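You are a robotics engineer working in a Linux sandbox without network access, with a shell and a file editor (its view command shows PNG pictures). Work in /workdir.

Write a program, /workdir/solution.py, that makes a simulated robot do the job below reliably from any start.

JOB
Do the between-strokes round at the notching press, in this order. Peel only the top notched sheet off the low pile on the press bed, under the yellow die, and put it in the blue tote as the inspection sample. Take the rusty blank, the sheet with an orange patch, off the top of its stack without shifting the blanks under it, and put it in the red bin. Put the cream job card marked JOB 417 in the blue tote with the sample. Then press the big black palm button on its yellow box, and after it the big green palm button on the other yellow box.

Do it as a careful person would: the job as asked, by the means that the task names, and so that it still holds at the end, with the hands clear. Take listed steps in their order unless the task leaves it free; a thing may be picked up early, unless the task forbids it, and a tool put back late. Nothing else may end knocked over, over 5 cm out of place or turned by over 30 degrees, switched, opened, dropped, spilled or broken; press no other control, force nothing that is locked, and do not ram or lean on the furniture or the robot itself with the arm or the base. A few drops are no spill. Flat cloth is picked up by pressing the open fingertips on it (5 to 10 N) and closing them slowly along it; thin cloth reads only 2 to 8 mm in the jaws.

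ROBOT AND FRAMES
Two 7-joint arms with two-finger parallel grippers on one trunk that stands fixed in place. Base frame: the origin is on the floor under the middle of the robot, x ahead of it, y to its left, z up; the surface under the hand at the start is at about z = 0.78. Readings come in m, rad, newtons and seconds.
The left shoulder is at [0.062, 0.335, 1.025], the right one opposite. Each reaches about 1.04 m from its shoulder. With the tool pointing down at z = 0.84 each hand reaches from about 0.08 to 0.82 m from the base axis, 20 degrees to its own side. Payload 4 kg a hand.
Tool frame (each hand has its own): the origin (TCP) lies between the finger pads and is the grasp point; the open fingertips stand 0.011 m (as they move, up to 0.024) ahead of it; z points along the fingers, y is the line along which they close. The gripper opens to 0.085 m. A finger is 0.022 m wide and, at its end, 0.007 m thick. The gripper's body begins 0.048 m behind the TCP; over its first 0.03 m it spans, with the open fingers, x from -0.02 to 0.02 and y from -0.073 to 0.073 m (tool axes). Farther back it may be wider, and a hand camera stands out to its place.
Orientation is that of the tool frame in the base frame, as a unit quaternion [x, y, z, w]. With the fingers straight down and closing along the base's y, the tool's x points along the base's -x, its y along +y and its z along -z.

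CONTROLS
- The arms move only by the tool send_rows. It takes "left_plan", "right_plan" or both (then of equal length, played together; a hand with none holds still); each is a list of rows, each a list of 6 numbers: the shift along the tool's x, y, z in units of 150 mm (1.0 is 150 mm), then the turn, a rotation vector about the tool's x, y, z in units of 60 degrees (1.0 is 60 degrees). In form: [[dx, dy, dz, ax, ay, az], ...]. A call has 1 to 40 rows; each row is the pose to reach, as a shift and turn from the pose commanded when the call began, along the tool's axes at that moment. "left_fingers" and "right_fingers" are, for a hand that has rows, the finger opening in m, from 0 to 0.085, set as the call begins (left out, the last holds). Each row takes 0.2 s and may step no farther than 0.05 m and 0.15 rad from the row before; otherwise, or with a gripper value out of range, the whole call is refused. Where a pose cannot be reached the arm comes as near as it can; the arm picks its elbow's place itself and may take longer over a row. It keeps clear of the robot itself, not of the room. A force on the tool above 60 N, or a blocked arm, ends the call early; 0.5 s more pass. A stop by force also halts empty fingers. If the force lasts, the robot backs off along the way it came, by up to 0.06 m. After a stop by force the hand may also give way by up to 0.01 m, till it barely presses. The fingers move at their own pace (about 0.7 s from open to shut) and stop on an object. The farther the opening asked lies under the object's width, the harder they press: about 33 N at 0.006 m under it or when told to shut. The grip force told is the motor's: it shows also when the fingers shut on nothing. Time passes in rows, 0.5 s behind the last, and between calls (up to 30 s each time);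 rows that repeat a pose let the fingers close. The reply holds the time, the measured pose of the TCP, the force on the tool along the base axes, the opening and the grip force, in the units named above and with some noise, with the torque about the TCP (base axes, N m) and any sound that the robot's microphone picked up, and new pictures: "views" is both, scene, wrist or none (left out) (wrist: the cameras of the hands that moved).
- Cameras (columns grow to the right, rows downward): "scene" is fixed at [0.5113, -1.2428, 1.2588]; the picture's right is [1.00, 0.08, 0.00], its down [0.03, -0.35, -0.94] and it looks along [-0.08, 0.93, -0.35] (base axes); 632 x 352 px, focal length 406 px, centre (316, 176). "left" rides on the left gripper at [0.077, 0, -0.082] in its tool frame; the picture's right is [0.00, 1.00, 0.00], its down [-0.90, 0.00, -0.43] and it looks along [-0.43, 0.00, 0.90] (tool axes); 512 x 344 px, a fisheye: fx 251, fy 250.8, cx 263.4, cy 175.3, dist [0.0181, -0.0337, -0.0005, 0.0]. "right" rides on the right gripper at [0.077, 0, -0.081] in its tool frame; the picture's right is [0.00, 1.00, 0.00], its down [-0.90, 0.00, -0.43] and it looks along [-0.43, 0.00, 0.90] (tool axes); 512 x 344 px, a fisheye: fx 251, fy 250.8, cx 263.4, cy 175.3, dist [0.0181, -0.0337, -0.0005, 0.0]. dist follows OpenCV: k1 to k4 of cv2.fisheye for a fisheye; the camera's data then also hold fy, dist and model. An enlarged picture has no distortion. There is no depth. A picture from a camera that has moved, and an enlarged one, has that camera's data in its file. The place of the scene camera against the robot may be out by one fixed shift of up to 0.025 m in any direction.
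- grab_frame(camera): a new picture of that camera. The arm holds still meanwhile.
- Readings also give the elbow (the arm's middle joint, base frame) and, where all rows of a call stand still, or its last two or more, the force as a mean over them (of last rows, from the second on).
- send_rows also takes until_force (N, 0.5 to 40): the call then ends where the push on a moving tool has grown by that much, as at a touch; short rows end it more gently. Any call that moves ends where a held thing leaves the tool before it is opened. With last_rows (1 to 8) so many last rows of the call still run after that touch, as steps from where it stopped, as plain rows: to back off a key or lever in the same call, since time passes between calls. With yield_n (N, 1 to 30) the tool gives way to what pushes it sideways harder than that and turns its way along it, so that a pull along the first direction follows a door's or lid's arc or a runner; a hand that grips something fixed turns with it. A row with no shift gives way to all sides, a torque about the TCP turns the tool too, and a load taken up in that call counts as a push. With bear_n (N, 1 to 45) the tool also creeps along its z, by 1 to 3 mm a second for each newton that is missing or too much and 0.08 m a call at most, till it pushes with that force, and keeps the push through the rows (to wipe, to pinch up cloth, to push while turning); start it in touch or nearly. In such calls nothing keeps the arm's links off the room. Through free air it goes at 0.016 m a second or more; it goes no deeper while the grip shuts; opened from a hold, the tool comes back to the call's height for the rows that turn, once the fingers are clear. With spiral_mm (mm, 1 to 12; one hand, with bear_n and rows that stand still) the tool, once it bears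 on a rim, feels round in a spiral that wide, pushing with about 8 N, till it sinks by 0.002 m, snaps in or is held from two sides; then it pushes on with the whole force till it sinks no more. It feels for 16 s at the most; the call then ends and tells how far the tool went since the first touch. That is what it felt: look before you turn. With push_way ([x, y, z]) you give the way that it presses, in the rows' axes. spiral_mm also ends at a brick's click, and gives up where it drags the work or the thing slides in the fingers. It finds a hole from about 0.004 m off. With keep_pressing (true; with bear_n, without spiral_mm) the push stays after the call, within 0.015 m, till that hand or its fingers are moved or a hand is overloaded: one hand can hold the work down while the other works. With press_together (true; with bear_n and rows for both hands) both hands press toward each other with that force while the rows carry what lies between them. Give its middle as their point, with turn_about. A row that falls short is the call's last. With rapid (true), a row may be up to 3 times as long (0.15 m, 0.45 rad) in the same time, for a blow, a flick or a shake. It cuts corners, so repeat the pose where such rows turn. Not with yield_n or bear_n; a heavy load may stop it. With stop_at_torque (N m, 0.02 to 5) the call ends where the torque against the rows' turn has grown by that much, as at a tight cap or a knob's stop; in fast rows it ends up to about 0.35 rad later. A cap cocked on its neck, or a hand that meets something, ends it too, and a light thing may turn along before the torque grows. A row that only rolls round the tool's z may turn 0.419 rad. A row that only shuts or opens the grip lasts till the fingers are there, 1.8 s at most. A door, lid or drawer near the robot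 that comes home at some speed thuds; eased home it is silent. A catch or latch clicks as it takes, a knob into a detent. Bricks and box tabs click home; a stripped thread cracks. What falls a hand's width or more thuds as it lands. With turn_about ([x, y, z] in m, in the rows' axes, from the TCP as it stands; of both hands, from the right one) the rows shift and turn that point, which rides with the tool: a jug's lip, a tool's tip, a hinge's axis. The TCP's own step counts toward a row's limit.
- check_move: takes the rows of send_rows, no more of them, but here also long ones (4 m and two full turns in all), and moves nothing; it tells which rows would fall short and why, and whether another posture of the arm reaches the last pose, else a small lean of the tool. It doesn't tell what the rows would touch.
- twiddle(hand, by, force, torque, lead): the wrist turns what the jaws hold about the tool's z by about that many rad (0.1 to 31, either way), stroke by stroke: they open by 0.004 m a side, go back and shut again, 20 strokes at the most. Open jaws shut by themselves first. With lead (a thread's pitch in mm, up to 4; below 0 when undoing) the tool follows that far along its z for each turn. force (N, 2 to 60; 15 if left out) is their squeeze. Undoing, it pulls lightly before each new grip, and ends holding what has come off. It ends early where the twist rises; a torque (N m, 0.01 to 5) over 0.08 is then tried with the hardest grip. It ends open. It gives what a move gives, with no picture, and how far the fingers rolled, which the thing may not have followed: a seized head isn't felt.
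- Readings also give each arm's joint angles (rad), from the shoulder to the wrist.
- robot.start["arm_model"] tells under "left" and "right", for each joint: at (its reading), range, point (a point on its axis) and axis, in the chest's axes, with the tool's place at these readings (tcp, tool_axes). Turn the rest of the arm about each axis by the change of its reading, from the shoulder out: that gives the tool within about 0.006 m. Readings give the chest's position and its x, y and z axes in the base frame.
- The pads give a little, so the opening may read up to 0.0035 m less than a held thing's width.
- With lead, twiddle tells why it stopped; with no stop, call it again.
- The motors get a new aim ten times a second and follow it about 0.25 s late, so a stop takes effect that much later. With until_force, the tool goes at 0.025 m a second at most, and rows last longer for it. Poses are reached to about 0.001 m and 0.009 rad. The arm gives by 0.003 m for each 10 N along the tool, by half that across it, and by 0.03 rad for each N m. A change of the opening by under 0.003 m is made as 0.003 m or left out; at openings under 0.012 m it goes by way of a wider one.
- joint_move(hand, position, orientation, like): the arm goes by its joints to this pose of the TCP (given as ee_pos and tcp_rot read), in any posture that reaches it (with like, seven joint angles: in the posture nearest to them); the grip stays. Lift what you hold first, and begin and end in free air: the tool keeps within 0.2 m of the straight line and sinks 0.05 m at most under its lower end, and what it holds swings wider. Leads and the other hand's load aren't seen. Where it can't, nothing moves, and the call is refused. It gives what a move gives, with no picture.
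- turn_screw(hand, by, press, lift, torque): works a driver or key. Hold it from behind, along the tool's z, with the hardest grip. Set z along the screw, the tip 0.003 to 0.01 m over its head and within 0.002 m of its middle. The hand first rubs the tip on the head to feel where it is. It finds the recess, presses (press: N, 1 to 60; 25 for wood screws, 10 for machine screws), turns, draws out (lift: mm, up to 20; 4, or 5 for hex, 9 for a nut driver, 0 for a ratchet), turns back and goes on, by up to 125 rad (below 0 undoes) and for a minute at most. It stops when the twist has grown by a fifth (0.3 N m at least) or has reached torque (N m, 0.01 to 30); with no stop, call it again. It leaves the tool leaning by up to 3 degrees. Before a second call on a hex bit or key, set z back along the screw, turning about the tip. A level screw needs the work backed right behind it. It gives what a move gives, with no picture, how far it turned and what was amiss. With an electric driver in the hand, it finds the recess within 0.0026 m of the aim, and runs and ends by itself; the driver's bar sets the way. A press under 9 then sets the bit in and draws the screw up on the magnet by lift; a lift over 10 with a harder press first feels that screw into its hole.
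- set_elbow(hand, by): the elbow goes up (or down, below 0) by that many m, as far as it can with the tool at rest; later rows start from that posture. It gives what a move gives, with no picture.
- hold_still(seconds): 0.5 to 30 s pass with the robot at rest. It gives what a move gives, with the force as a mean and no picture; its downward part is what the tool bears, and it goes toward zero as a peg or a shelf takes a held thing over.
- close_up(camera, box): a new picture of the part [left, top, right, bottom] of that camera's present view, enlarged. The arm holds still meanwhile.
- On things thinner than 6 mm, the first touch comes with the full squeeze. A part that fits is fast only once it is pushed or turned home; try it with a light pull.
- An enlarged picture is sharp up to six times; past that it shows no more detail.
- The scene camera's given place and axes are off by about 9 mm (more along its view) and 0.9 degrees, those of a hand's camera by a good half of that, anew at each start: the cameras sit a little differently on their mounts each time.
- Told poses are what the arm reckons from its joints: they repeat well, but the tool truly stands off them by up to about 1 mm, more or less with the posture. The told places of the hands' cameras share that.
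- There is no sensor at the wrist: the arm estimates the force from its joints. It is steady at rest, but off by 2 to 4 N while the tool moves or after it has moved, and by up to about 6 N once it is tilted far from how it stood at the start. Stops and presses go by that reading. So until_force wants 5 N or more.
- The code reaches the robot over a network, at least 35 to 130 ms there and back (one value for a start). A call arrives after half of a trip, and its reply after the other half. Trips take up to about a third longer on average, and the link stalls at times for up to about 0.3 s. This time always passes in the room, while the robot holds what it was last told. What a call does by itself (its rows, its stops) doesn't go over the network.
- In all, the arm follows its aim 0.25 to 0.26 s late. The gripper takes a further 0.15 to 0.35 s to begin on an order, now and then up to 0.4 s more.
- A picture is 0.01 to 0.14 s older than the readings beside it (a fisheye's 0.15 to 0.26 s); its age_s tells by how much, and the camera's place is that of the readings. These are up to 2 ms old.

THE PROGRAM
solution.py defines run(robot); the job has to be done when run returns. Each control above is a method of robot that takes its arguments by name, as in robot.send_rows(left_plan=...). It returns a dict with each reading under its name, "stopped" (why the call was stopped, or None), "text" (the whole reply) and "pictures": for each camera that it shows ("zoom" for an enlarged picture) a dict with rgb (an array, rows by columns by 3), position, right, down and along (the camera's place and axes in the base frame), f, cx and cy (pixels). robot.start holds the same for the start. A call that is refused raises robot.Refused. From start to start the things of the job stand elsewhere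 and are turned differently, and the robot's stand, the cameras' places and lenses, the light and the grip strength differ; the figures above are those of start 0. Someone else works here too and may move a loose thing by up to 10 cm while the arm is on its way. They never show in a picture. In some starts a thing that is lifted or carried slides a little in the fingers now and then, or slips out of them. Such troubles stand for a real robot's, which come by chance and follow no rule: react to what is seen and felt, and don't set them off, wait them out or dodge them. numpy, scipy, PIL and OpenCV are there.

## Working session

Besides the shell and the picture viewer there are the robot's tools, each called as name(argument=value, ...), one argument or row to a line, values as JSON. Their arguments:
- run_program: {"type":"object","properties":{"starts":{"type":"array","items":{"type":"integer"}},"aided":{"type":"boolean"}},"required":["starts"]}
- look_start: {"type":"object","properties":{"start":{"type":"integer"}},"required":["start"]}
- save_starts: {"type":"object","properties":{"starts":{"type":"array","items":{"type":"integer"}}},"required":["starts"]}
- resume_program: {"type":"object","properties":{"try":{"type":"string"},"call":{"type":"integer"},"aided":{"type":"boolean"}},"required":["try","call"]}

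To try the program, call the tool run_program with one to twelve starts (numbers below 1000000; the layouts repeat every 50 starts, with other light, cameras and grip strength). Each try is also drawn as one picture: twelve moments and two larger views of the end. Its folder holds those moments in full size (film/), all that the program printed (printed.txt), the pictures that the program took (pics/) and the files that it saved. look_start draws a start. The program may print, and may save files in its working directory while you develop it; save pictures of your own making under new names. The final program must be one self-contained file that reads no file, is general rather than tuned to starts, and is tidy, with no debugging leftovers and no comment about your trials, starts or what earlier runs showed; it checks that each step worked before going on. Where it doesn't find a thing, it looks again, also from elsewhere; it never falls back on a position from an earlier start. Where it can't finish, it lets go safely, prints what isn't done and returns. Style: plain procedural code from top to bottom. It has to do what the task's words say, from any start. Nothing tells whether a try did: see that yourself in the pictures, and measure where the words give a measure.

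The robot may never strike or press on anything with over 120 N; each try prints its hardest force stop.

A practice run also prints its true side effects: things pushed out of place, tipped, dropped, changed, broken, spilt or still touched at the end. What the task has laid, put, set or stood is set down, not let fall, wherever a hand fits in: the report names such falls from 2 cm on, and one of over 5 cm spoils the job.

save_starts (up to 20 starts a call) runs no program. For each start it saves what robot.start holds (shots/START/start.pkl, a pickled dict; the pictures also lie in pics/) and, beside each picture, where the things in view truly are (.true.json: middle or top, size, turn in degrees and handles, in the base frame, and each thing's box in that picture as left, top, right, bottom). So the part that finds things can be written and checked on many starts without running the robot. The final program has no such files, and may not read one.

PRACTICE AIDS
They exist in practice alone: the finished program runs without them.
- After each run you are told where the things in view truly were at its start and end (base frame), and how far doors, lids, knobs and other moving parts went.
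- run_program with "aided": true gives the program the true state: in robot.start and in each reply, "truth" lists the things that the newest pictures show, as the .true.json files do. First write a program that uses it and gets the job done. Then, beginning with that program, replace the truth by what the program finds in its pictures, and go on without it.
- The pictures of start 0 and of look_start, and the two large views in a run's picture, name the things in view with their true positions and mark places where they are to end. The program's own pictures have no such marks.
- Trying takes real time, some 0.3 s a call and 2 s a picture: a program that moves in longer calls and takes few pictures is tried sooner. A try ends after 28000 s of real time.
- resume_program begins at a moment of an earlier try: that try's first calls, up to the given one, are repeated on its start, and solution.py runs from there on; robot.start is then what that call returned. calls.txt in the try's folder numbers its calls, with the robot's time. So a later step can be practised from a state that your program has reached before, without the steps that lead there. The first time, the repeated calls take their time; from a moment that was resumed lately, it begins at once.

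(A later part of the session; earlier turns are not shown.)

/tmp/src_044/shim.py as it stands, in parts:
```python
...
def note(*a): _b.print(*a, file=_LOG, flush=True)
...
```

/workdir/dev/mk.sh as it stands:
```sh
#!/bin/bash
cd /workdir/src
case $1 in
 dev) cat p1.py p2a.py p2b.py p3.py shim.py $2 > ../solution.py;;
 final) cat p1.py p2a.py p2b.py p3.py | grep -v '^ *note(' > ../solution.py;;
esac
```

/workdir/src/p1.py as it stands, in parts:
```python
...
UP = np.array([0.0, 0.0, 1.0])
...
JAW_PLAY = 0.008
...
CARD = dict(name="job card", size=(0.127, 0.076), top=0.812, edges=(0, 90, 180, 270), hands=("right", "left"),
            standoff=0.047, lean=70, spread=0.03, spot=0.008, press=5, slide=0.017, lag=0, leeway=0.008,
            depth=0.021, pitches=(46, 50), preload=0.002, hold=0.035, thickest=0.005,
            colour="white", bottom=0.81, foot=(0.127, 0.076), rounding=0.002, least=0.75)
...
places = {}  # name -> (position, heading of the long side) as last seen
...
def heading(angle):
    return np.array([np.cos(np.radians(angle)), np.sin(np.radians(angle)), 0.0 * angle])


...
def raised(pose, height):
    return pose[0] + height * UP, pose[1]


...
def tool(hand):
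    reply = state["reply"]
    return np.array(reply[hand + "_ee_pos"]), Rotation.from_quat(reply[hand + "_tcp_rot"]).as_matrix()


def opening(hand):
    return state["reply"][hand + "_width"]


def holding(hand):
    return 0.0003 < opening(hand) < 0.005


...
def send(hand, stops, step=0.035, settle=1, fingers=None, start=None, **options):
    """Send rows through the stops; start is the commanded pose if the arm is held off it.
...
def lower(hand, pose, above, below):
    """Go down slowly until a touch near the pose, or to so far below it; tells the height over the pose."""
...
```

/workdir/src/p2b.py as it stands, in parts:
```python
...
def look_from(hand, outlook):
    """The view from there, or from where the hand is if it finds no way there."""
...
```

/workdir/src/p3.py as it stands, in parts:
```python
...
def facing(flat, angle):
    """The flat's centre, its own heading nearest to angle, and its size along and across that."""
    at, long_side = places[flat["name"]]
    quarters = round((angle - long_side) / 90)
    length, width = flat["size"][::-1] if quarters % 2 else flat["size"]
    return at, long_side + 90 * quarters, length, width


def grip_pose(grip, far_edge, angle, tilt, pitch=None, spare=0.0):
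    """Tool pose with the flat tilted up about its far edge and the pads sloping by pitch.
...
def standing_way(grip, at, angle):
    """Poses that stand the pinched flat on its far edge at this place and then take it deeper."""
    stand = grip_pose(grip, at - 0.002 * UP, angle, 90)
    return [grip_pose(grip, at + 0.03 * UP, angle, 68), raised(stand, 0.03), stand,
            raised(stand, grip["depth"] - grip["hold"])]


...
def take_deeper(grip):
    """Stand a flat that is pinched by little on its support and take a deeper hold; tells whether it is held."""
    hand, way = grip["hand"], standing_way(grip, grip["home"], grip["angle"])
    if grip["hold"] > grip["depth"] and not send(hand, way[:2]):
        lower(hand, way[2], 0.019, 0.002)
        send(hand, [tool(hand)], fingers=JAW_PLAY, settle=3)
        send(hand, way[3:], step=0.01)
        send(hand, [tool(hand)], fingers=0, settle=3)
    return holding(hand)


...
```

```bash
cd /workdir; cat src/p2a.py src/p2b.py
```

```text
# ---------------------------------------------------------------- cameras

def project(view, points):
    """Pixels of base-frame points in a hand camera's fisheye picture."""
    x, y, z = np.moveaxis((points - view["at"]) @ view["axes"], -1, 0)
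    radius = np.hypot(x, y) + 1e-9
    angle = np.minimum(np.arctan2(radius, z), 1.4)
    scale = angle * np.polyval([*view["dist"][::-1], 1], angle ** 2) / radius
    return np.stack([view["cx"] + view["f"] * x * scale, view["cy"] + view["fy"] * y * scale], -1) - 0.5


def on_level(view, pixels, height):
    """Points where the rays through these pixels meet a level plane."""
    offset = (pixels + 0.5 - [view["cx"], view["cy"]]) / [view["f"], view["fy"]]
    angle = bent = np.linalg.norm(offset, axis=-1, keepdims=True) + 1e-9
    for _ in range(8):
        angle = bent / np.polyval([*view["dist"][::-1], 1], angle ** 2)
    rays = np.concatenate([offset / bent * np.sin(angle), np.cos(angle)], -1) @ view["axes"].T
    return view["at"] + rays * (height - view["at"][2]) / np.minimum(rays[..., 2:], -0.05)


def sample(view, image, points):
    """Values of an image at a two-dimensional array of base-frame points."""
    return cv2.remap(image, project(view, points).astype(np.float32), None, cv2.INTER_LINEAR)


def remounted(view, mount):
    """The view with its camera shifted and turned on its mount."""
    at, axes = view["told"]
    return dict(view, at=at + axes @ mount[:3], axes=axes @ Rotation.from_rotvec(mount[3:]).as_matrix())


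def white_balanced(rgb):
    """The picture without its colour cast, judged by its grayish pixels."""
    grayish = rgb[(np.ptp(rgb, axis=2) < 0.3 * rgb.max(axis=2)) & (rgb.min(axis=2) > 30) & (rgb.max(axis=2) < 245)]
    cast = np.median(grayish / grayish.mean(axis=1, keepdims=True), axis=0) if len(grayish) else 1
    return np.minimum(rgb / cast, 255)


def as_view(hand, picture):
    """A picture with its camera's place, and a mask of what the lens and the fingers leave clear."""
    told = np.array(picture["position"]), np.column_stack([picture[axis] for axis in ("right", "down", "along")])
    view = remounted(dict(picture, told=told), state["mounts"][hand])
    view["raw"] = np.asarray(picture["rgb"], np.float32)
    view["rgb"] = white_balanced(view["raw"])
    clear = np.zeros(view["rgb"].shape[:2], np.uint8)
    cv2.circle(clear, (round(view["cx"]), round(view["cy"])), round(0.98 * view["f"]), 1, -1)
    at, rotation = tool(hand)
    for *ball, radius in hand_balls(opening(hand))[11:]:
        centre = at + rotation @ ball
        size = view["f"] * (radius + 0.005) / np.linalg.norm(centre - view["at"])
        cv2.circle(clear, project(view, centre).round().astype(int), round(size), 0, -1)
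    view["clear"] = cv2.erode(clear, np.ones((5, 5)), borderValue=0).astype(np.float32)
    return view


def look(hand):
    call("hold_still", seconds=0.5)
    return as_view(hand, call("grab_frame", camera=hand)["pictures"][hand])


def level_grid(centre, angle, size, step):
    """Points of a level rectangle; rows run along the heading, columns to its left."""
    along, across = [np.arange(-side / 2, side / 2, step) for side in size]
    return centre + along[:, None, None] * heading(angle) + across[None, :, None] * heading(angle + 90)


def summit(before, peak, after):
    """Where a parabola through three neighbouring values peaks, in steps from the middle one."""
    return np.clip(0.5 * (before - after) / min(before - 2 * peak + after, -1e-9), -1, 1)


# ---------------------------------------------------------------- calibrating the hand cameras

def bench_grid(hand):
    return level_grid(np.array([0.42, 0.35 * SIDE[hand], BENCH]), 0, (0.6, 1.1), 0.0015)


def bench_pattern(view, grid):
    """The mottling of the bare bench at these points, and where it can be seen."""
    rgb = sample(view, view["rgb"], grid)
    gray = np.log(rgb.mean(axis=2) + 8)
    bare = (rgb.max(axis=2) < 170) & (np.ptp(rgb, axis=2) < 0.25 * rgb.max(axis=2) + 10)
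    bare &= (sample(view, view["clear"], grid) > 0.99) & (np.linalg.norm(grid - view["at"], axis=2) < 0.62)
    bare = cv2.erode(bare.astype(np.float32), np.ones((9, 9)))
    smooth = cv2.GaussianBlur(gray * bare, (0, 0), 6) / (cv2.GaussianBlur(bare, (0, 0), 6) + 1e-6)
    return np.clip(cv2.GaussianBlur(gray, (0, 0), 1) - smooth, -0.1, 0.1) * bare, bare


def bare_spot(hand, views):
    """The middle of the widest stretch of bare bench on this hand's side."""
    grid = bench_grid(hand)
    bare = cv2.GaussianBlur(np.max([bench_pattern(view, grid)[1] for view in views], axis=0)
                            * (np.abs(grid[..., 0] - 0.43) < 0.16), (0, 0), 50)
    handy = (np.abs(grid[..., 0] - 0.43) < 0.03) & (np.abs(grid[..., 1] * SIDE[hand] - 0.42) < 0.28)
    return grid.reshape(-1, 3)[np.argmax(bare * handy)]


def bench_matches(views, grid):
    """For each pair of views, the pairs of pixels at which both show the same spot of the bench."""
    half, reach = 16, 12
    edge, matches = half + reach, []
    patterns = [(view, *bench_pattern(view, grid)) for view in views]
    for (one, first, first_bare), (other, second, second_bare) in itertools.combinations(patterns, 2):
        shared = cv2.blur(first_bare * second_bare, (2 * half, 2 * half)) > 0.75
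        spots = []
        for i, j in np.argwhere(shared[edge:-edge:16, edge:-edge:16]) * 16 + edge:
            score = cv2.matchTemplate(second[i - edge:i + edge + 1, j - edge:j + edge + 1],
                                      first[i - half:i + half + 1, j - half:j + half + 1], cv2.TM_CCOEFF_NORMED)
            a, b = np.unravel_index(score.argmax(), score.shape)
            if score[a, b] > 0.55 and 0 < min(a, b) and max(a, b) < 2 * reach:
                shift = [a - reach + summit(*score[a - 1:a + 2, b]), b - reach + summit(*score[a, b - 1:b + 2]), 0]
                spots.append([grid[i, j], grid[i, j] + 0.0015 * np.array(shift)])
        spots = np.reshape(spots, (-1, 2, 3))
        matches.append((one, project(one, spots[:, 0]), other, project(other, spots[:, 1])))
    return matches


def calibrate(hand, views):
    """Find the camera's true seat, with which its views of the bench agree; tells at how many spots they do."""
    mount = state["mounts"][hand]
    for tolerances in ((0.004, 0.001), (0.0007,)):
        matches = bench_matches([remounted(view, mount) for view in views], bench_grid(hand))

        def gaps(trial):
            apart = [on_level(remounted(one, trial), first, BENCH) - on_level(remounted(other, trial), second, BENCH)
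                     for one, first, other, second in matches]
            return np.r_[np.concatenate(apart)[:, :2].ravel(), trial * [0.1, 0.1, 0.1, 0.05, 0.05, 0.05]]

        for tolerance in tolerances:
            fit = least_squares(gaps, mount, loss="cauchy", f_scale=tolerance, x_scale=0.005, ftol=1e-5)
            mount = fit.x
    state["mounts"][hand] = mount
    note("MOUNT", hand, 1000 * mount[:3], np.degrees(mount[3:]), np.sum(np.hypot(*fit.fun[:-6].reshape(-1, 2).T) < 0.001), len(fit.fun) // 2)
    return np.sum(np.hypot(*fit.fun[:-6].reshape(-1, 2).T) < 0.001)


# ---------------------------------------------------------------- recognising things

def coloured(rgb, colour):
    red, green, blue = np.moveaxis(rgb, -1, 0)
    if colour == "blue":
        return blue > np.maximum(1.17 * red, 1.1 * green) + 6
    if colour == "red":
        return (red > 1.45 * green + 8) & (green < 1.35 * blue + 8)
    if colour == "yellow":
        return (np.minimum(red, green) > 1.17 * blue + 8) & (red > 0.9 * green) & (red < 1.35 * green + 5)
    if colour == "tan":
        return (red > 1.13 * blue + 8) & (green > 0.65 * red)
    if colour == "green":
        return green > np.maximum(1.1 * red, blue) + 5
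    if colour == "orange":
        return (red > np.maximum(green, blue) + 14) & (blue > 0.5 * red) & (red > 110)
    neutral = np.ptp(rgb, axis=-1) < 0.22 * rgb.max(axis=-1) + 8
    if colour == "black":
        return neutral & (green < red + 10) & (green < 200)
    return neutral & (green > {"white": 150, "pale": 90}[colour])


def patches(view, colour):
    """Outlines, in pixels, of the picture's patches of one colour."""
    mask = (coloured(cv2.GaussianBlur(view["rgb"], (0, 0), 0.7), colour) * view["clear"]).astype(np.uint8)
    return [line[:, 0] for line in cv2.findContours(mask, cv2.RETR_EXTERNAL, cv2.CHAIN_APPROX_NONE)[0]
            if cv2.contourArea(line) > 40]


def extents(view, block, pose):
    """How far the block's colour reaches, at least and at most, in each direction on the level of its top."""
    corners = np.array([[1, 1], [1, -1], [-1, -1], [-1, 1]]) / 2
    axes = turned(UP, pose[2])[:2, :2].T
    top, foot = [pose[:2] + corners * np.subtract(block[part], 2 * block["rounding"]) @ axes
                 for part in ("size", "foot")]
    eye = view["at"]
    foot = eye[:2] + (foot - eye[:2]) * (eye[2] - block["top"]) / (eye[2] - block["bottom"])
    whole = np.vstack([top, foot])
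    return [(points @ DIRECTIONS).max(axis=0) + block["rounding"]
            for points in (whole if block is BUTTON_BOX else top, whole)]


def fit_block(view, block, pose, points, true_edge, own):
    """(quality, centre of the top, heading) of the block whose silhouette fits the outline points.

    Silhouettes are compared by how far they reach in each direction. Directions in which the
    outline is cut off by the fingers or the picture's border do not count, shaded sides only half.
    """
    for margin in (0.02, 0.008, 0):
        if not own.any():
            return 0, None, None
        reach = points[own] @ DIRECTIONS
        seen, counts = reach.max(axis=0), true_edge[own][reach.argmax(axis=0)]
        fit = least_squares(lambda trial: (np.clip(seen, *extents(view, block, trial)) - seen) * counts, pose,
                            loss="cauchy", f_scale=0.003, x_scale=[0.01, 0.01, 5], max_nfev=20)
        pose = fit.x
        top, whole = extents(view, block, pose)
        own = (points @ DIRECTIONS - whole).max(axis=1) < margin
    merit = np.where(whole - top < 0.005, 2, 1.5) * np.exp(-(fit.fun / 0.005) ** 2) - 1
    return np.mean(counts * merit), np.r_[pose[:2], block["top"]], pose[2]


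def blocks_in(view, block):
    """The best fit of the block to each patch of its colour that is about its size and on the bench."""
    lines = patches(view, block["colour"])
    pixels = np.concatenate(lines + [np.zeros((0, 2), int)])
    patch = np.repeat(np.arange(len(lines)), [len(line) for line in lines])
    points = on_level(view, pixels, block["top"])[:, :2]
    true_edge = cv2.erode(view["clear"], np.ones((5, 5)))[pixels[:, 1], pixels[:, 0]] > 0
    farthest = places["black"][0][0] + 0.03 if "black" in places else 0.75
    fits = []
    for i in range(len(lines)):
        centre, sides, angle = cv2.minAreaRect(points[patch == i].astype(np.float32))
        share = np.prod(sides) / np.prod(block["size"])
        if 0.15 < centre[0] < farthest and abs(centre[1]) < 1 and (0.05 if block is CORK else 0.3) < share < 3:
            fits.append(max((fit_block(view, block, np.array([*centre, angle + turn]), points, true_edge, patch == i)
                             for turn in (0, 45, 90, 135)), key=lambda fit: fit[0]))
    return [fit for fit in fits if fit[0] > 0]


def edge_contrasts(view, centre, angle, size, reach):
    """Contrast along the near, far, right and left edge of a bright rectangle, for each shift in mm."""
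    grid = level_grid(centre, angle, np.add(size, 2 * reach), 0.001)
    gray = cv2.GaussianBlur(sample(view, view["rgb"].mean(axis=2), grid), (0, 0), 1)
    along, across = np.gradient(gray) * (sample(view, view["clear"], grid) > 0.99)
    (n, m), span = np.round(np.multiply(size, 1000)).astype(int), round(2000 * reach) - 1
    edges = [(along, (m - 16, 1), 0, m // 2), (-along, (m - 16, 1), n, m // 2),
             (across, (1, n - 16), n // 2, 0), (-across, (1, n - 16), n // 2, m)]
    return np.array([cv2.blur(np.sign(slope) * np.sqrt(np.abs(slope)), window)[i:i + span, j:j + span]
                     for slope, window, i, j in edges])


def fit_edges(view, centre, angle, size, weights, reach, turns):
    """(contrast of each edge, centre, heading) of the bright rectangle that fits best near a place."""
    best = (-np.inf,)
    for turn in turns:
        contrasts = edge_contrasts(view, centre, angle + turn, size, reach)
        score = np.tensordot(weights, contrasts, 1)
        i, j = np.add(np.unravel_index(score[1:-1, 1:-1].argmax(), score[1:-1, 1:-1].shape), 1)
        if score[i, j] > best[0]:
            shift = 0.001 * np.array([i + summit(*score[i - 1:i + 2, j]), j + summit(*score[i, j - 1:j + 2])]) - reach
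            best = score[i, j], contrasts[:, i, j], centre + turned(UP, angle + turn)[:, :2] @ shift, angle + turn
    return best[1:]


def dome_colour(view, at):
    """The colour of the palm button on the yellow box at this place, if it is green or black."""
    rgb = sample(view, view["rgb"], level_grid(at * [1, 1, 0] + 0.853 * UP, 0, (0.02, 0.02), 0.002))
    return next((colour for colour in ("green", "black") if coloured(rgb, colour).mean() > 0.7), None)


def blanks_in(view):
    """(quality, centre, heading) of each steel sheet at the stack's height that has an orange patch."""
    fits = []
    for line in patches(view, "orange"):
        patch = on_level(view, line, BLANK["top"])
        ring = patch.mean(axis=0) + 0.045 * heading(np.arange(0, 360, 10)).T
        if (0.02 < np.ptp(patch, axis=0).max() < 0.08 and np.linalg.norm(ring[0] - view["at"]) < 0.7
                and coloured(sample(view, view["rgb"], ring[None]), "pale").mean() > 0.85):
            contrasts, at, angle = fit_edges(view, patch.mean(axis=0), 0, BLANK["size"][::-1], (1, 1, 1, 1),
                                             0.03, range(-90, 90, 3))
            fits.append((contrasts.mean() / 6, at, angle + 90))
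    return fits


def piles_in(view):
    """(quality, centre, heading) of the top sheet on the press bed, which lies beyond the two buttons."""
    if not {"black", "green"} <= set(places):
        return []
    bed = (places["black"][0] + places["green"][0]) / 2 * [1, 1, 0] + [0.28, 0, SHEET["top"]]
    if np.linalg.norm(bed - view["at"]) > 0.8:
        return []
    # The lower sheets fan out towards the robot, so the top one lies at the far end of the pile's outline.
    size = np.add(SHEET["size"][::-1], (0.014, 0.005))
    contrasts, at, angle = fit_edges(view, bed, 0, size, (1, 1, 1, 1), 0.05, range(-30, 31, 2))
    return [(contrasts.mean() / 4, at + 0.007 * heading(angle), angle + 90)]


def strays_in(view, flat):
    """(quality, centre, heading) of the flat if it lies on the stretch of bench below the camera."""
    middle = np.array([places["black"][0][0] - 0.12, view["at"][1], flat["top"]])
    contrasts, at, angle = fit_edges(view, middle, 0, flat["size"], (1, 1, 1, 1), 0.21, range(-90, 90, 3))
    note("STRAY", contrasts)
    return [(np.sort(contrasts)[:3].mean() / 4, at, angle)]


def fits_in(view, thing):
    if thing is SHEET:
        return piles_in(view)
    if thing is BLANK:
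        return blanks_in(view)
    return strays_in(view, thing) if "fallen" in thing else blocks_in(view, thing)


def remember(name, at, angle):
    """Note a thing's place, with its heading on the same half turn as before."""
    before = places.get(name, (at, angle))[1]
    places[name] = at, before + (angle - before + 90) % 180 - 90


def locate(views, things):
    """Note the places of those of the things that the views show well; returns their names."""
    found = set()
    for thing in things:
        best = {}
        for view in views:
            for quality, at, angle in fits_in(view, thing):
                name = dome_colour(view, at) if thing is BUTTON_BOX else thing["name"]
                if name and quality > best.get(name, (thing["least"],))[0]:
                    best[name] = quality, at, angle
        for name, (_, at, angle) in best.items():
            note("QUALITY", name, _)
            remember(name, at, angle)
        found |= set(best)
    return found


def masked(view, at, angle, size):
    """The view without what a level rectangle covers."""
    outline = project(view, level_grid(at, angle, size, 0.002)).reshape(-1, 2).astype(np.int32)
    return dict(view, clear=cv2.fillConvexPoly(view["clear"].copy(), cv2.convexHull(outline), 0))


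def find_flat(view, flat, angle, ends, reach=0.035, turn=12):
    """Measure the flat closely about where it is expected, by its sides and its near or far end or both."""
    at, angle, length, width = facing(flat, angle)
    contrasts, at, found = fit_edges(view, at, angle, (length, width), (*ends, 0.5, 0.5), reach,
                                     range(-turn, turn + 1))
    note("EDGES", contrasts)
    if np.max(ends * contrasts[:2]) < 2.2 or contrasts[2:].max() < 1:
        return False
    remember(flat["name"], at, places[flat["name"]][1] + found - angle)
    return True


def find_at_home(view, flat, angle):
    """Measure the flat where it lies squarely on its support; of a sheet only the far end is surely its own."""
    found = locate([view], [TOTE, BIN] + [SHEET] * (flat is SHEET))
    return find_flat(view, flat, angle, NEAR if flat is CARD else FAR, 0.015 if flat["name"] in found else 0.035)


def find_by_rust(view, home, angle):
    """Measure the blank around its rust patch, first by what juts out beyond the outline of its stack."""
    name, grid = BLANK["name"], level_grid(home - 0.02 * heading(angle), angle, (0.15, 0.17), 0.002)
    raw = cv2.GaussianBlur(sample(view, view["raw"], grid), (0, 0), 1)
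    tint = raw[..., 0] - raw[..., 2]
    patch = grid[(raw[..., 0] > 110) & (tint > np.median(tint) + 16)]
    if len(patch) < 20:
        return False
    rust, beyond = np.median(patch, axis=0), masked(view, home, angle, np.add(BLANK["size"][::-1], 0.012))
    for part, ends, turn in ((beyond, BOTH, 90), (view, NEAR, 12), (view, FAR, 12)):
        remember(name, rust, angle + 90)
        if find_flat(part, BLANK, angle, ends, 0.016, turn):
            along, across, _ = np.abs((rust - places[name][0]) @ turned(UP, places[name][1]))
            if along < 0.018 and across < 0.009:
                return True
    return False


def find_astray(view, flat, grip):
    """Measure the flat where it lies out of place on its support."""
    name, home, angle = flat["name"], grip["home"], grip["angle"]
    if flat is BLANK:
        return find_by_rust(view, home, angle)
    if flat is SHEET:
        # An edge no farther out than those of the pile belongs to another sheet.
        remember(name, home - 0.03 * heading(angle), places[name][1])
        return find_flat(view, flat, angle, NEAR) and np.linalg.norm(places[name][0] - home) > 0.02
    contrasts, *place = fit_edges(view, home, 0, flat["size"], (1, 1, 1, 1), 0.07, range(-90, 90, 3))
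    remember(name, *place)
    return np.sort(contrasts)[1] > 2.5 and find_flat(view, flat, angle, BOTH, 0.015)


def follow_cork(view, grip):
    """Take the card's home from its light block, which may have shifted, if enough of that shows beside the card."""
    at, angle = places[CARD["name"]]
    for quality, centre, side in blocks_in(masked(view, at, angle, np.add(CARD["size"], 0.006)), CORK):
        if quality > 0.3 and np.linalg.norm(centre - at) < 0.06:
            note("CORK", quality, centre - grip["home"], (side - grip["angle"] + 45) % 90 - 45)
            grip["home"] = np.r_[centre[:2], CARD["top"]]
            grip["angle"] += (side - grip["angle"] + 45) % 90 - 45


def lies_in(view, flat, box):
    """Whether the view shows the flat in the box.

    It is told from glare by its sharp outline, and the card from the sheet by its print or its tinted edge.
    """
    at, angle = places[box["name"]]
    grid = level_grid(at * [1, 1, 0] + (BENCH + 0.005) * UP, angle, box["floor"], 0.002)
    rgb, near = cv2.GaussianBlur(sample(view, view["rgb"], grid), (0, 0), 1.5), np.ones((5, 5))
    clear = sample(view, view["clear"], grid) > 0.99
    pale = (coloured(rgb, "pale") & clear).astype(np.uint8)
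    outline = (pale > cv2.erode(pale, None)) & (cv2.erode(clear.astype(np.uint8), near) > 0)
    if not outline.any() or np.median(cv2.morphologyEx(rgb.min(axis=2), cv2.MORPH_GRADIENT, near)[outline]) < 32:
        return False
    if flat is CARD:
        raw = sample(view, view["raw"], grid)
        ink = cv2.morphologyEx(raw.mean(axis=2), cv2.MORPH_BLACKHAT, near)
        edge = cv2.morphologyEx(cv2.GaussianBlur(raw[..., 0] - raw[..., 2], (0, 0), 1), cv2.MORPH_GRADIENT, near)
        inner, innermost = [cv2.erode(pale, near, iterations=count, borderValue=0) > 0 for count in (2, 3)]
        note("IN BOX card", np.sum(ink[inner] > 25), np.sum(edge[innermost] > 10))
        return np.sum(ink[inner] > 25) > 20 or np.sum(edge[innermost] > 10) > 100
    note("IN BOX", cv2.erode(pale, near).sum() * 0.002 ** 2 / np.prod(flat["size"]))
    return cv2.erode(pale, near).sum() * 0.002 ** 2 > 0.18 * np.prod(flat["size"])


# ---------------------------------------------------------------- looking around

def look_from(hand, outlook):
    """The view from there, or from where the hand is if it finds no way there."""
    x, y, z, angle, pitch = outlook
    rise(hand)
    for joints in route(hand, [(np.array([x, y * SIDE[hand], z]), camera_up(angle * SIDE[hand], pitch))]):
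        joints_to(hand, joints)
    return look(hand)


def search(name, thing, hands):
    """Look from one place after another, first near where it last was, until a view shows the thing; returns that."""
    tries = list(itertools.product(hands, OUTLOOKS))
    if name in places:
        x, y, _ = places[name][0]
        nearby = [(hand, (np.clip(x - 0.05, 0.28, 0.55), y * SIDE[hand], 1.17, 0, 80)) for hand in hands]
        tries = [(hand, outlook) for hand, outlook in nearby if outlook[1] > -0.2][:1] + tries
    for hand, outlook in tries:
        use_only(hand)
        view = look_from(hand, outlook)
        if name in locate([view], [thing]):
            return view
    raise RuntimeError(f"the {name} {'palm button ' * (thing is BUTTON_BOX)}was not found")


def survey():
    """Calibrate both hand cameras over a bare spot of the bench, and find everything."""
    views = {hand: [as_view(hand, state["robot"].start["pictures"][hand])] for hand in SIDE}
    for hand in SIDE:
        send(hand, [tool(hand)], fingers=0.016)
        views[hand] += [look_from(hand, outlook) for outlook in OUTLOOKS[:2]]
        spot = bare_spot(hand, views[hand])
        places[hand + " spot"] = spot, 90
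        poses = [(spot + height * UP, camera_up(angle, 90))
                 for height, angle in ((0.35, 80), (0.17, 80), (0.17, 0), (0.17, -80), (0.35, -80))]
        travel(hand, poses)
        for pose in poses:
            move(hand, [pose])
            views[hand].append(look(hand))
        travel(hand, [rest_pose(hand)])
        if calibrate(hand, views[hand]) < 40:
            print(f"The {hand} camera could be calibrated only roughly.")
    views = [remounted(view, state["mounts"][hand]) for hand in SIDE for view in views[hand]]
    for name, thing in (("black", BUTTON_BOX), ("green", BUTTON_BOX),
                        *((thing["name"], thing) for thing in (TOTE, BIN, CARD, BLANK, SHEET))):
        if name not in places and name not in locate(views, [thing]):
            search(name, thing, SIDE)
```

```bash
cd /workdir; cat src/shim.py src/t11.py src/t10.py; cat dev/td.sh dev/held.sh dev/pe.sh dev/lg.sh; cat dev/cp.py
```

```text
import builtins as _b, json as _json, sys as _sys
np.set_printoptions(precision=4, suppress=True, linewidth=200)
_LOG = open("log.txt", "w")
def note(*a): _b.print(*a, file=_LOG, flush=True)
_call = call
_N = [0]; _TRUTH = {}; _LAST = {}; _SEEN = {}
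def call(control, **a):
    f = _sys._getframe(1); chain = []
    while f and f.f_code.co_name != "run": chain.append(f.f_code.co_name); f = f.f_back
    try: r = _call(control, **a)
    except Exception as e:
        note("   REFUSED", control, str(e)[:200]); raise
    _N[0] += 1
    if control == "hold_still": return r
    h = a.get("hand") or a.get("camera") or ("left" if "left_plan" in a else "right")
    if h not in SIDE: h = "right"
    heard = [l for l in r["text"].split("\n") if l.startswith("heard")]
    note("%3d %5.1f %s %-10s" % (_N[0], r["clock"], h[0], control[:10]), "<".join(chain[:3]), np.array(r[h + "_ee_pos"]), "F", np.array(r[h + "_wrist_force"]), "w", r[h + "_width"], r[h + "_grip_force"],
         np.array(r[h + "_joint angles"]).round(1) if control == "joint_move" else "", (r["stopped"] or "").split(": ")[-1][:28], *heard)
    if "truth" in r and 0.0003 < r[h + "_width"] < 0.005:
        p, R = tool(h); ts = [t for t in r["truth"] if t["name"] in ("job card", "notched sheet", "rusty blank")]
        if ts:
            t = min(ts, key=lambda t: np.linalg.norm(t["centre"] - p)); note("      HELD", t["name"], (R.T @ (t["centre"] - p)).round(3))
    if "truth" in r: _SEEN.update({(t["name"], round(t["centre"][2], 2) if 0 else 0): t for t in sorted(r["truth"], key=lambda t: t["centre"][2])})
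    if "truth" in r and control in ("grab_frame", "close_up"):
        _TRUTH[_N[0]] = dict(who=chain[:4], truth=r["truth"]); _json.dump(_TRUTH, open("truth.json", "w"))
        for n in ("dispatch tote", "reject bin", "job card", "notched sheet", "rusty blank", "sanding block"):
            ts = [t for t in r["truth"] if t["name"] == n]
            if ts:
                t = max(ts, key=lambda t: t["centre"][2])
                if n in _LAST and np.linalg.norm(np.subtract(t["centre"], _LAST[n])) > 0.003: note("      TRUE", n, t["centre"], t["yaw"], "tilt", t["tilt"])
                _LAST[n] = t["centre"]
    return r

_remember = remember
def remember(name, at, angle):
    _remember(name, at, angle)
    t = _SEEN.get(({"blue tote": "dispatch tote", "red bin": "reject bin", "black": "black palm button", "green": "green palm button"}.get(name, name), 0))
    if t: note("      ERR", name, (1000 * (at - t["centre"])[:2]).round(1), round((angle - t.get("yaw", angle) + 45) % 90 - 45, 1))

_transfer = transfer
def transfer(flat, box):
    if flat is not CARD: return
    _transfer(flat, box)
def press_button(colour):
    if colour == "black": look_from("right", (0.32, -places["job card"][0][1], 1.17, 0, 80))
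_take_deeper = take_deeper
def take_deeper(grip):
    hand, way = grip["hand"], standing_way(grip, grip["home"], grip["angle"])
    send(hand, way[:2]); lower(hand, way[2], 0.019, 0.002)
    send(hand, [tool(hand)], fingers=0.006, settle=3)
    send(hand, [raised(way[2], 0.018)], step=0.005)
    send(hand, [tool(hand)], fingers=0, settle=3)
    at, angle, length, _ = facing(CARD, grip["angle"])
    send(hand, [raised(way[2], 0.05), way[0], grip_pose(grip, at + heading(angle) * (length / 2 - 0.008) + 0.02 * UP, angle, grip["pitch"])])
    return _take_deeper(grip)

_transfer = transfer
def transfer(flat, box):
    if flat is not CARD: return
    _transfer(flat, box)
def press_button(colour):
    if colour == "black": look_from("right", (0.32, -places["job card"][0][1], 1.17, 0, 80))
#!/bin/bash
for r in /workdir/runs/$1*; do echo "== $(basename $r)"; awk '/send_rows +pinch_up</{on=1} on&&/^ *[0-9]+ /{s=$0; sub(/.*send_rows +(send<)?/,"",s); sub(/.*joint_move /,"",s); gsub(/  */," ",s); split(s,a,"<"); match(s,/\[[^]]*\] F \[[^]]*\] w.*/); t=substr(s,RSTART); split(t,b,/[][]/); n=split(b[2],p," "); m=split(b[4],f," "); if(s!~/grab/) printf "\n  %s z%s F%s%s", substr(a[1],1,9), p[n], f[m], substr(b[5],1,30)} on&&/HELD/{sub(/.*\[/,"[");gsub(/  */," "); printf " %s",$0} /IN BOX card/{print "\n"$0; on=0}' $r/log.txt | head -${2:-8}; done
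#!/bin/bash
# grip force and slide in the jaws along each carry
for d in "$@"; do for r in /workdir/runs/$d*; do echo "== $(basename $r)"; awk '/ w 0\.[0-9]+ /{for(i=1;i<=NF;i++) if($i=="w"){w=$(i+1);g=$(i+2)}; t=$2; l=($0~/left the tool/)} /HELD/{n=$2; s=$0; sub(/.*\[/,"",s); sub(/\]/,"",s); split(s,a," "); if(n!=p){printf "%s%s:", (p?"\n":""), n; p=n; t0=t; lg=-9; lz=9}; if((g-lg)^2>4 || (a[3]-lz)^2>0.000006 || l){printf " %.0fs[%sN %d,%d%s]", t-t0,g,a[1]*1000,a[3]*1000,(l?" LEFT":""); lg=g; lz=a[3]}} END{print ""}' $r/log.txt; done; done
#!/bin/bash
# perception lines of a run
grep -E "^(MOUNT|QUALITY|EDGES|IN BOX|GRIP|PUT|FAILED|TROUBLE)|ERR|REFUSED|TRUE" /workdir/runs/$1/log.txt | sed 's/np.float64//g; s/\(\.[0-9][0-9][0-9]\)[0-9]*/\1/g; s/  */ /g; s/\[ /[/g' | awk '/^(QUALITY|EDGES)/{printf "%s", $0; next} {print}' | sed "s/QUALITY/Q/g; s/ERR [a-z ]*/ERR /; s/'//g" | cut -c1-170
#!/bin/bash
# usage: lg.sh run from to
sed -n "${2:-1},${3:-999}p" /workdir/runs/$1/log.txt | sed 's/send_rows  send</ /; s/grab_frame/PIC/; s/joint_move swing</J /; s/stopped in row.*force on.*/FORCE/; s/np.float64//g; s/  */ /g; s/\[ /[/g' | cut -c1-190
import re,sys,glob
for d in sorted(sum([glob.glob(f'/workdir/runs/{p}*/log.txt') for p in sys.argv[1:]],[])):
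    L=open(d).read().split('\n'); grip=''
    for i,l in enumerate(L):
        if l.startswith('GRIP'): grip=re.sub(r"np.float64|[()'\[\]]|(?<=\.\d)\d+",'',l[5:]).replace(',','')
        if re.search(r'send_rows +pinch_up<',l):
            def f(l):
                m=re.search(r'\[(.*?)\] F \[(.*?)\] w (\S+) (\S+)',l); p=[float(x) for x in m[1].split()]; F=[float(x) for x in m[2].split()]
                return p,F,float(m[3]),float(m[4])
            prev=[x for x in L[:i] if re.match(r' *\d+ ',x)][-4:]
            a,t,p,c=[f(x) for x in prev]; k=f(l)
            held=[re.search(r'\[(.*)\]',x)[1].split() for x in L[i+1:i+14] if 'HELD job' in x]
            err=[x for x in L[:i] if 'ERR job card' in x][-1].split('card')[1]
            print(d.split('/')[3][:3],d.split('/')[3][9:],grip.ljust(28),'touch z %.4f F %4.1f|pre %.4f %4.1f|shut %.4f F %4.1f w %.4f|flick w %.4f'%(t[0][2],t[1][2]-a[1][2],p[0][2],p[1][2]-a[1][2],c[0][2],c[1][2]-a[1][2],c[2],k[2]),'LEFT' if 'left the' in l else '    ',[h[2] for h in held[:1]+held[-1:]],re.sub(' +',' ',err))
```

```bash
cd /workdir; python dev/cp.py 061 063 064 | cut -c1-210; dev/td.sh 065 16 | cut -c1-150
```

```text
061 259 right 180.3 46 -1 0 0.0 3.7  touch z 0.8176 F  2.6|pre 0.8171  6.0|shut 0.8213 F 13.8 w 0.0184|flick w 0.0024      ['0.042', '0.041']  [ 1.2 -0.1] 0.4
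061 262 right 180.5 46 -1 0 0.0 3.0  touch z 0.8177 F  1.4|pre 0.8177  4.3|shut 0.8221 F 16.0 w 0.0179|flick w 0.0024      ['0.042', '0.041']  [ 1.2 -0.3] 0.5
061 263 right 90.4 46 -1 0 0.0 2.8   touch z 0.8173 F  2.2|pre 0.8170  6.4|shut 0.8208 F 14.1 w 0.0201|flick w 0.0024      ['0.066', '0.07']  [0.4 0.8] -0.6
061 264 right 180.1 46 -1 0 0.0 3.7  touch z 0.8177 F  1.2|pre 0.8179  4.2|shut 0.8216 F 13.4 w 0.0192|flick w 0.0024      ['0.04', '0.041']  [0.6 0.9] 0.2
061 265 right 270.1 46 1 0 0.0 3.2   touch z 0.8178 F  1.5|pre 0.8176  4.8|shut 0.8216 F 14.0 w 0.0180|flick w 0.0024      ['0.067', '0.067']  [-2.6 1.6] 0.2
061 266 right 180.3 46 -1 0 0.0 3.8  touch z 0.8177 F  1.7|pre 0.8173  3.0|shut 0.8211 F 11.8 w 0.0196|flick w 0.0025      ['0.04', '0.041']  [-0.7 0.5] -0.7
061 267 right 179.7 46 -1 0 0.0 2.9  touch z 0.8178 F  1.8|pre 0.8173  5.1|shut 0.8212 F 14.4 w 0.0196|flick w 0.0024      ['0.04', '0.04']  [-0.3 -0.4] -0.3
061 268 right 179.7 46 -1 0 0.0 3.4  touch z 0.8178 F  1.9|pre 0.8176  4.6|shut 0.8217 F 15.7 w 0.0178|flick w 0.0022      ['0.042', '0.042']  [2. 0.9] 0.8
061 269 right 179.8 46 -1 0 0.0 3.5  touch z 0.8167 F  1.3|pre 0.8165  3.7|shut 0.8204 F 12.6 w 0.0191|flick w 0.0023      ['0.04', '0.04']  [ 0.1 -0.6] -0.2
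061 270 right 89.4 46 -1 0 0.0 2.5   touch z 0.8178 F  1.1|pre 0.8176  3.8|shut 0.8213 F  5.9 w 0.0197|flick w 0.0024      ['0.065', '0.066']  [1.1 0.3] -0.5
063 281 right 180.1 46 -1 0 0.0 2.9  touch z 0.8176 F  1.2|pre 0.8171  4.2|shut 0.8212 F 13.5 w 0.0180|flick w 0.0024      ['0.048', '0.052']  [ 1.5 -0.1] 0.2
063 282 right 270.3 46 1 0 0.0 3.1   touch z 0.8172 F  1.9|pre 0.8169  4.4|shut 0.8208 F 14.0 w 0.0172|flick w 0.0024      ['0.068', '0.068']  [-0.6 2. ] 0.4
063 283 right -0.2 50 1 0 0.0 3.7    touch z 0.8183 F  0.9|pre 0.8184  3.7|shut 0.8249 F 15.3 w 0.0192|flick w 0.0013 LEFT ['0.058', '0.058']  [-1. -1.5] 0.4
063 284 right 270.4 46 1 0 0.0 2.9   touch z 0.8184 F  1.5|pre 0.8180  3.7|shut 0.8219 F 13.9 w 0.0195|flick w 0.0025      ['0.066', '0.067']  [-0.7 0.6] -0.5
063 285 right 90.1 46 -1 0 0.0 2.3   touch z 0.8176 F  1.6|pre 0.8174  5.5|shut 0.8211 F 12.8 w 0.0192|flick w 0.0024      ['0.067', '0.066']  [-1.7 -0.9] -0.3
063 286 right 180.3 46 -1 0 0.0 3.4  touch z 0.8175 F  1.7|pre 0.8172  4.0|shut 0.8226 F 15.1 w 0.0184|flick w 0.0024      ['0.039', '0.039']  [-0.8 1.7] 0.3
063 287 right 179.7 46 -1 0 0.0 3.3  touch z 0.8178 F  1.5|pre 0.8174  4.7|shut 0.8223 F 14.4 w 0.0176|flick w 0.0023      ['0.042', '0.042']  [1.7 1.2] -0.2
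063 288 right 90.2 50 -1 0 0.0 3.0   touch z 0.8187 F  1.0|pre 0.8181  5.4|shut 0.8214 F 10.2 w 0.0220|flick w 0.0024      ['0.066', '0.067']  [ 1.3 -0.1] -0.4
063 289 right -0.1 46 1 0 0.0 3.9    touch z 0.8180 F  0.9|pre 0.8177  3.7|shut 0.8227 F 12.5 w 0.0176|flick w 0.0024      ['0.041', '0.041']  [-1.2 -0.2] 0.2
063 290 right 180.4 46 -1 0 0.0 3.1  touch z 0.8181 F  1.7|pre 0.8179  3.7|shut 0.8222 F 12.0 w 0.0188|flick w 0.0025      ['0.041', '0.042']  [0.2 0.6] 0.4
063 291 right -0.1 50 1 0 0.0 3.7    touch z 0.8188 F  1.4|pre 0.8184  3.5|shut 0.8250 F 15.0 w 0.0187|flick w 0.0025      ['0.041', '0.041']  [-1.5 -0.1] 0.5
063 292 right 90.3 46 -1 0 0.0 3.5   touch z 0.8175 F  1.9|pre 0.8172  4.4|shut 0.8204 F 14.9 w 0.0211|flick w 0.0023      ['0.065', '0.065']  [ 0.7 -15.2] 0.4
064 250 right 90.5 46 -1 0 0.0 2.4   touch z 0.8174 F  2.3|pre 0.8170  4.0|shut 0.8211 F 12.6 w 0.0185|flick w 0.0024      ['0.066', '0.052']  [-1.4 -1.7] -0.8
064 251 right 90.2 46 -1 0 0.0 2.4   touch z 0.8176 F  2.1|pre 0.8174  5.3|shut 0.8211 F 10.7 w 0.0192|flick w 0.0025      ['0.067', '0.053']  [-1.5 1.2] 0.2
064 277 right 180.3 46 -1 -20 0.0 3.7 touch z 0.8192 F  1.7|pre 0.8189  4.3|shut 0.8246 F 15.5 w 0.0173|flick w 0.0025      ['0.041', '0.029']  [0.3 1.5] 0.4
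064 278 right 90.2 50 -1 -20 0.0 4.6 touch z 0.8196 F  2.0|pre 0.8194  4.0|shut 0.8229 F 12.2 w 0.0220|flick w 0.0024      ['0.065', '0.055']  [-0.2 0.3] 0.3
064 283 right -0.1 50 1 0 0.0 4.2    touch z 0.8184 F  0.2|pre 0.8182  3.4|shut 0.8248 F 17.2 w 0.0188|flick w 0.0024      ['0.041', '0.027']  [-1. -1.6] 0.2
064 302 right 180.3 46 -1 0 0.0 3.5  touch z 0.8180 F  1.2|pre 0.8178  3.1|shut 0.8230 F 16.3 w 0.0185|flick w 0.0023      ['0.04', '0.027']  [ 0.1 -0.2] 0.4
== 065_start303

  pinch_up z0.8887 F0.5 w 0.0022 31.3  [-0. 0. 0.041]
  take_deep z0.9201 F0.3 w 0.0022 31.3  [0. 0. 0.041]
  lower z0.8894 F0.1 w 0.0022 30.8 the force on th [0. 0.001 0.041]
  take_deep z0.8895 F-0.2 w 0.0059 0.1 
  take_deep z0.9078 F-1.4 w 0.0059 0.1 
  take_deep z0.9074 F-0.5 w 0.0007 29.0  [ 0.001 -0.001 0.058]
  take_deep z0.8881 F2.3 w 0.0007 29.1  [ 0.001 -0.003 0.058]
  take_deep z0.9202 F-0.2 w 0.0007 28.4  [ 0. -0.003 0.058]
  lower z0.9064 F2.8 w 0.0007 28.6 the force on th [ 0. -0.003 0.058]
  take_deep z0.9065 F1.5 w 0.0081 0.1 
  take_deep z0.8748 F0.2 w 0.0081 0.1 
  take_deep z0.8748 F0.2 w 0.0 29.5 
  move z1.13 F0.3 w 0.0 29.7 
  joints_to z1.13 F0.6 w 0.0 30.0 
  move z0.922 F0.9 w 0.03 0.0 
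== 065_start305

  pinch_up z0.932 F-3.1 w 0.0023 24.6  [ 0. -0. 0.065]
  take_deep z0.9701 F0.6 w 0.0023 24.0  [ 0. -0.001 0.065]
  lower z0.9391 F3.5 w 0.0023 24.4 the force on th [-0. 0. 0.065]
  take_deep z0.9391 F3.2 w 0.0059 0.1 
  take_deep z0.9585 F0.3 w 0.0059 0.1 
  take_deep z0.9584 F1. w 0.0008 21.3  [ 0. -0.004 0.085]
  take_deep z0.9456 F1.4 w 0.0 23.6 the held thing lef
  take_deep z0.9701 F2. w 0.0 23.7 
  lower z0.9383 F3. w 0.0 23.9 
  take_deep z0.9383 F3.6 w 0.0082 0.1 
  take_deep z0.9259 F2.9 w 0.0082 0.0 
  take_deep z0.9258 F4.3 w 0.0 23.9 
  move z1.1307 F0.3 w 0.0 23.6 
  move z1.129 F2.7 w 0.0 23.9 
  joints_to z1.1304 F-1.6 w 0.0 23.9 
== 065_start308

  pinch_up z0.8886 F-0.5 w 0.0024 15.6  [0.012 0.001 0.041]
  take_deep z0.9192 F1.1 w 0.0024 15.1  [ 0.011 -0. 0.041]
  lower z0.8891 F2. w 0.0024 15.4 the force on th [0.011 0. 0.041]
  take_deep z0.8891 F2. w 0.0054 0.1 
  take_deep z0.9076 F-1. w 0.0061 0.1 
  take_deep z0.9076 F-1. w 0.0007 12.6  [ 0.012 -0.006 0.059]
  take_deep z0.8881 F1.1 w 0.0003 12.5 
  take_deep z0.9199 F0. w 0.0003 13.5 
  lower z0.9045 F0.5 w 0.0003 13.2 the force on th
  take_deep z0.9045 F0.5 w 0.0082 0.2 
  take_deep z0.8751 F3.7 w 0.0082 0.0 
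  take_deep z0.8752 F1.7 w 0.0 16.6 
  move z1.1302 F1.3 w 0.0 16.9 
  joints_to z1.1301 F2.7 w 0.0 17.3 
  move z0.9216 F1.7 w 0.0299 0.0 
```

```bash
cd /workdir; cp -r src backup/src_066; python - <<'E'
import re
p='src/p3.py'; s=open(p).read()
s=s.replace('''    if grip["hold"] > grip["depth"] and not send(hand, way[:2]):
        lower(hand, way[2], 0.019, 0.002)
        send(hand, [tool(hand)], fingers=JAW_PLAY, settle=3)
''','''    if grip["hold"] > grip["depth"] and not send(hand, way[:2]) and holding(hand):
        lower(hand, way[2], 0.019, 0.002)
        send(hand, [tool(hand)], fingers=opening(hand) + 0.0035, settle=3)
''')
open(p,'w').write(s)
E
cat > src/t11.py <<'E'

_transfer = transfer
def transfer(flat, box):
    if flat is not CARD: return
    _transfer(flat, box)
def press_button(colour):
    if colour == "black": look_from("right", (0.32, -places["job card"][0][1], 1.17, 0, 80))
_take_deeper = take_deeper
_ON = [0]
_call2 = call
def call(control, **a):
    r = _call2(control, **a)
    if _ON[0] == 1:
        p, R = tool("right")
        for t in r["truth"]:
            if t["name"] == "job card": note("      CARDAT", (R.T @ (t["centre"] - p)).round(4), t["tilt"])
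    return r
def take_deeper(grip):
    if _ON[0]: return _take_deeper(grip)
    _ON[0] = 1
    hand, way = grip["hand"], standing_way(grip, grip["home"], grip["angle"])
    send(hand, way[:2]); lower(hand, way[2], 0.019, 0.002)
    send(hand, [tool(hand)], fingers=0.006, settle=3)
    send(hand, [raised(way[2], 0.017)], step=0.005)
    send(hand, [tool(hand)], fingers=0, settle=3)
    at, angle, length, _ = facing(CARD, grip["angle"])
    send(hand, [raised(way[2], 0.05), way[0], grip_pose(grip, at + heading(angle) * (length / 2 - 0.008) + 0.02 * UP, angle, grip["pitch"])])
    ok = _take_deeper(grip)
    _ON[0] = 2
    return ok
E
dev/mk.sh dev t11.py
```

```text
(no output)
```

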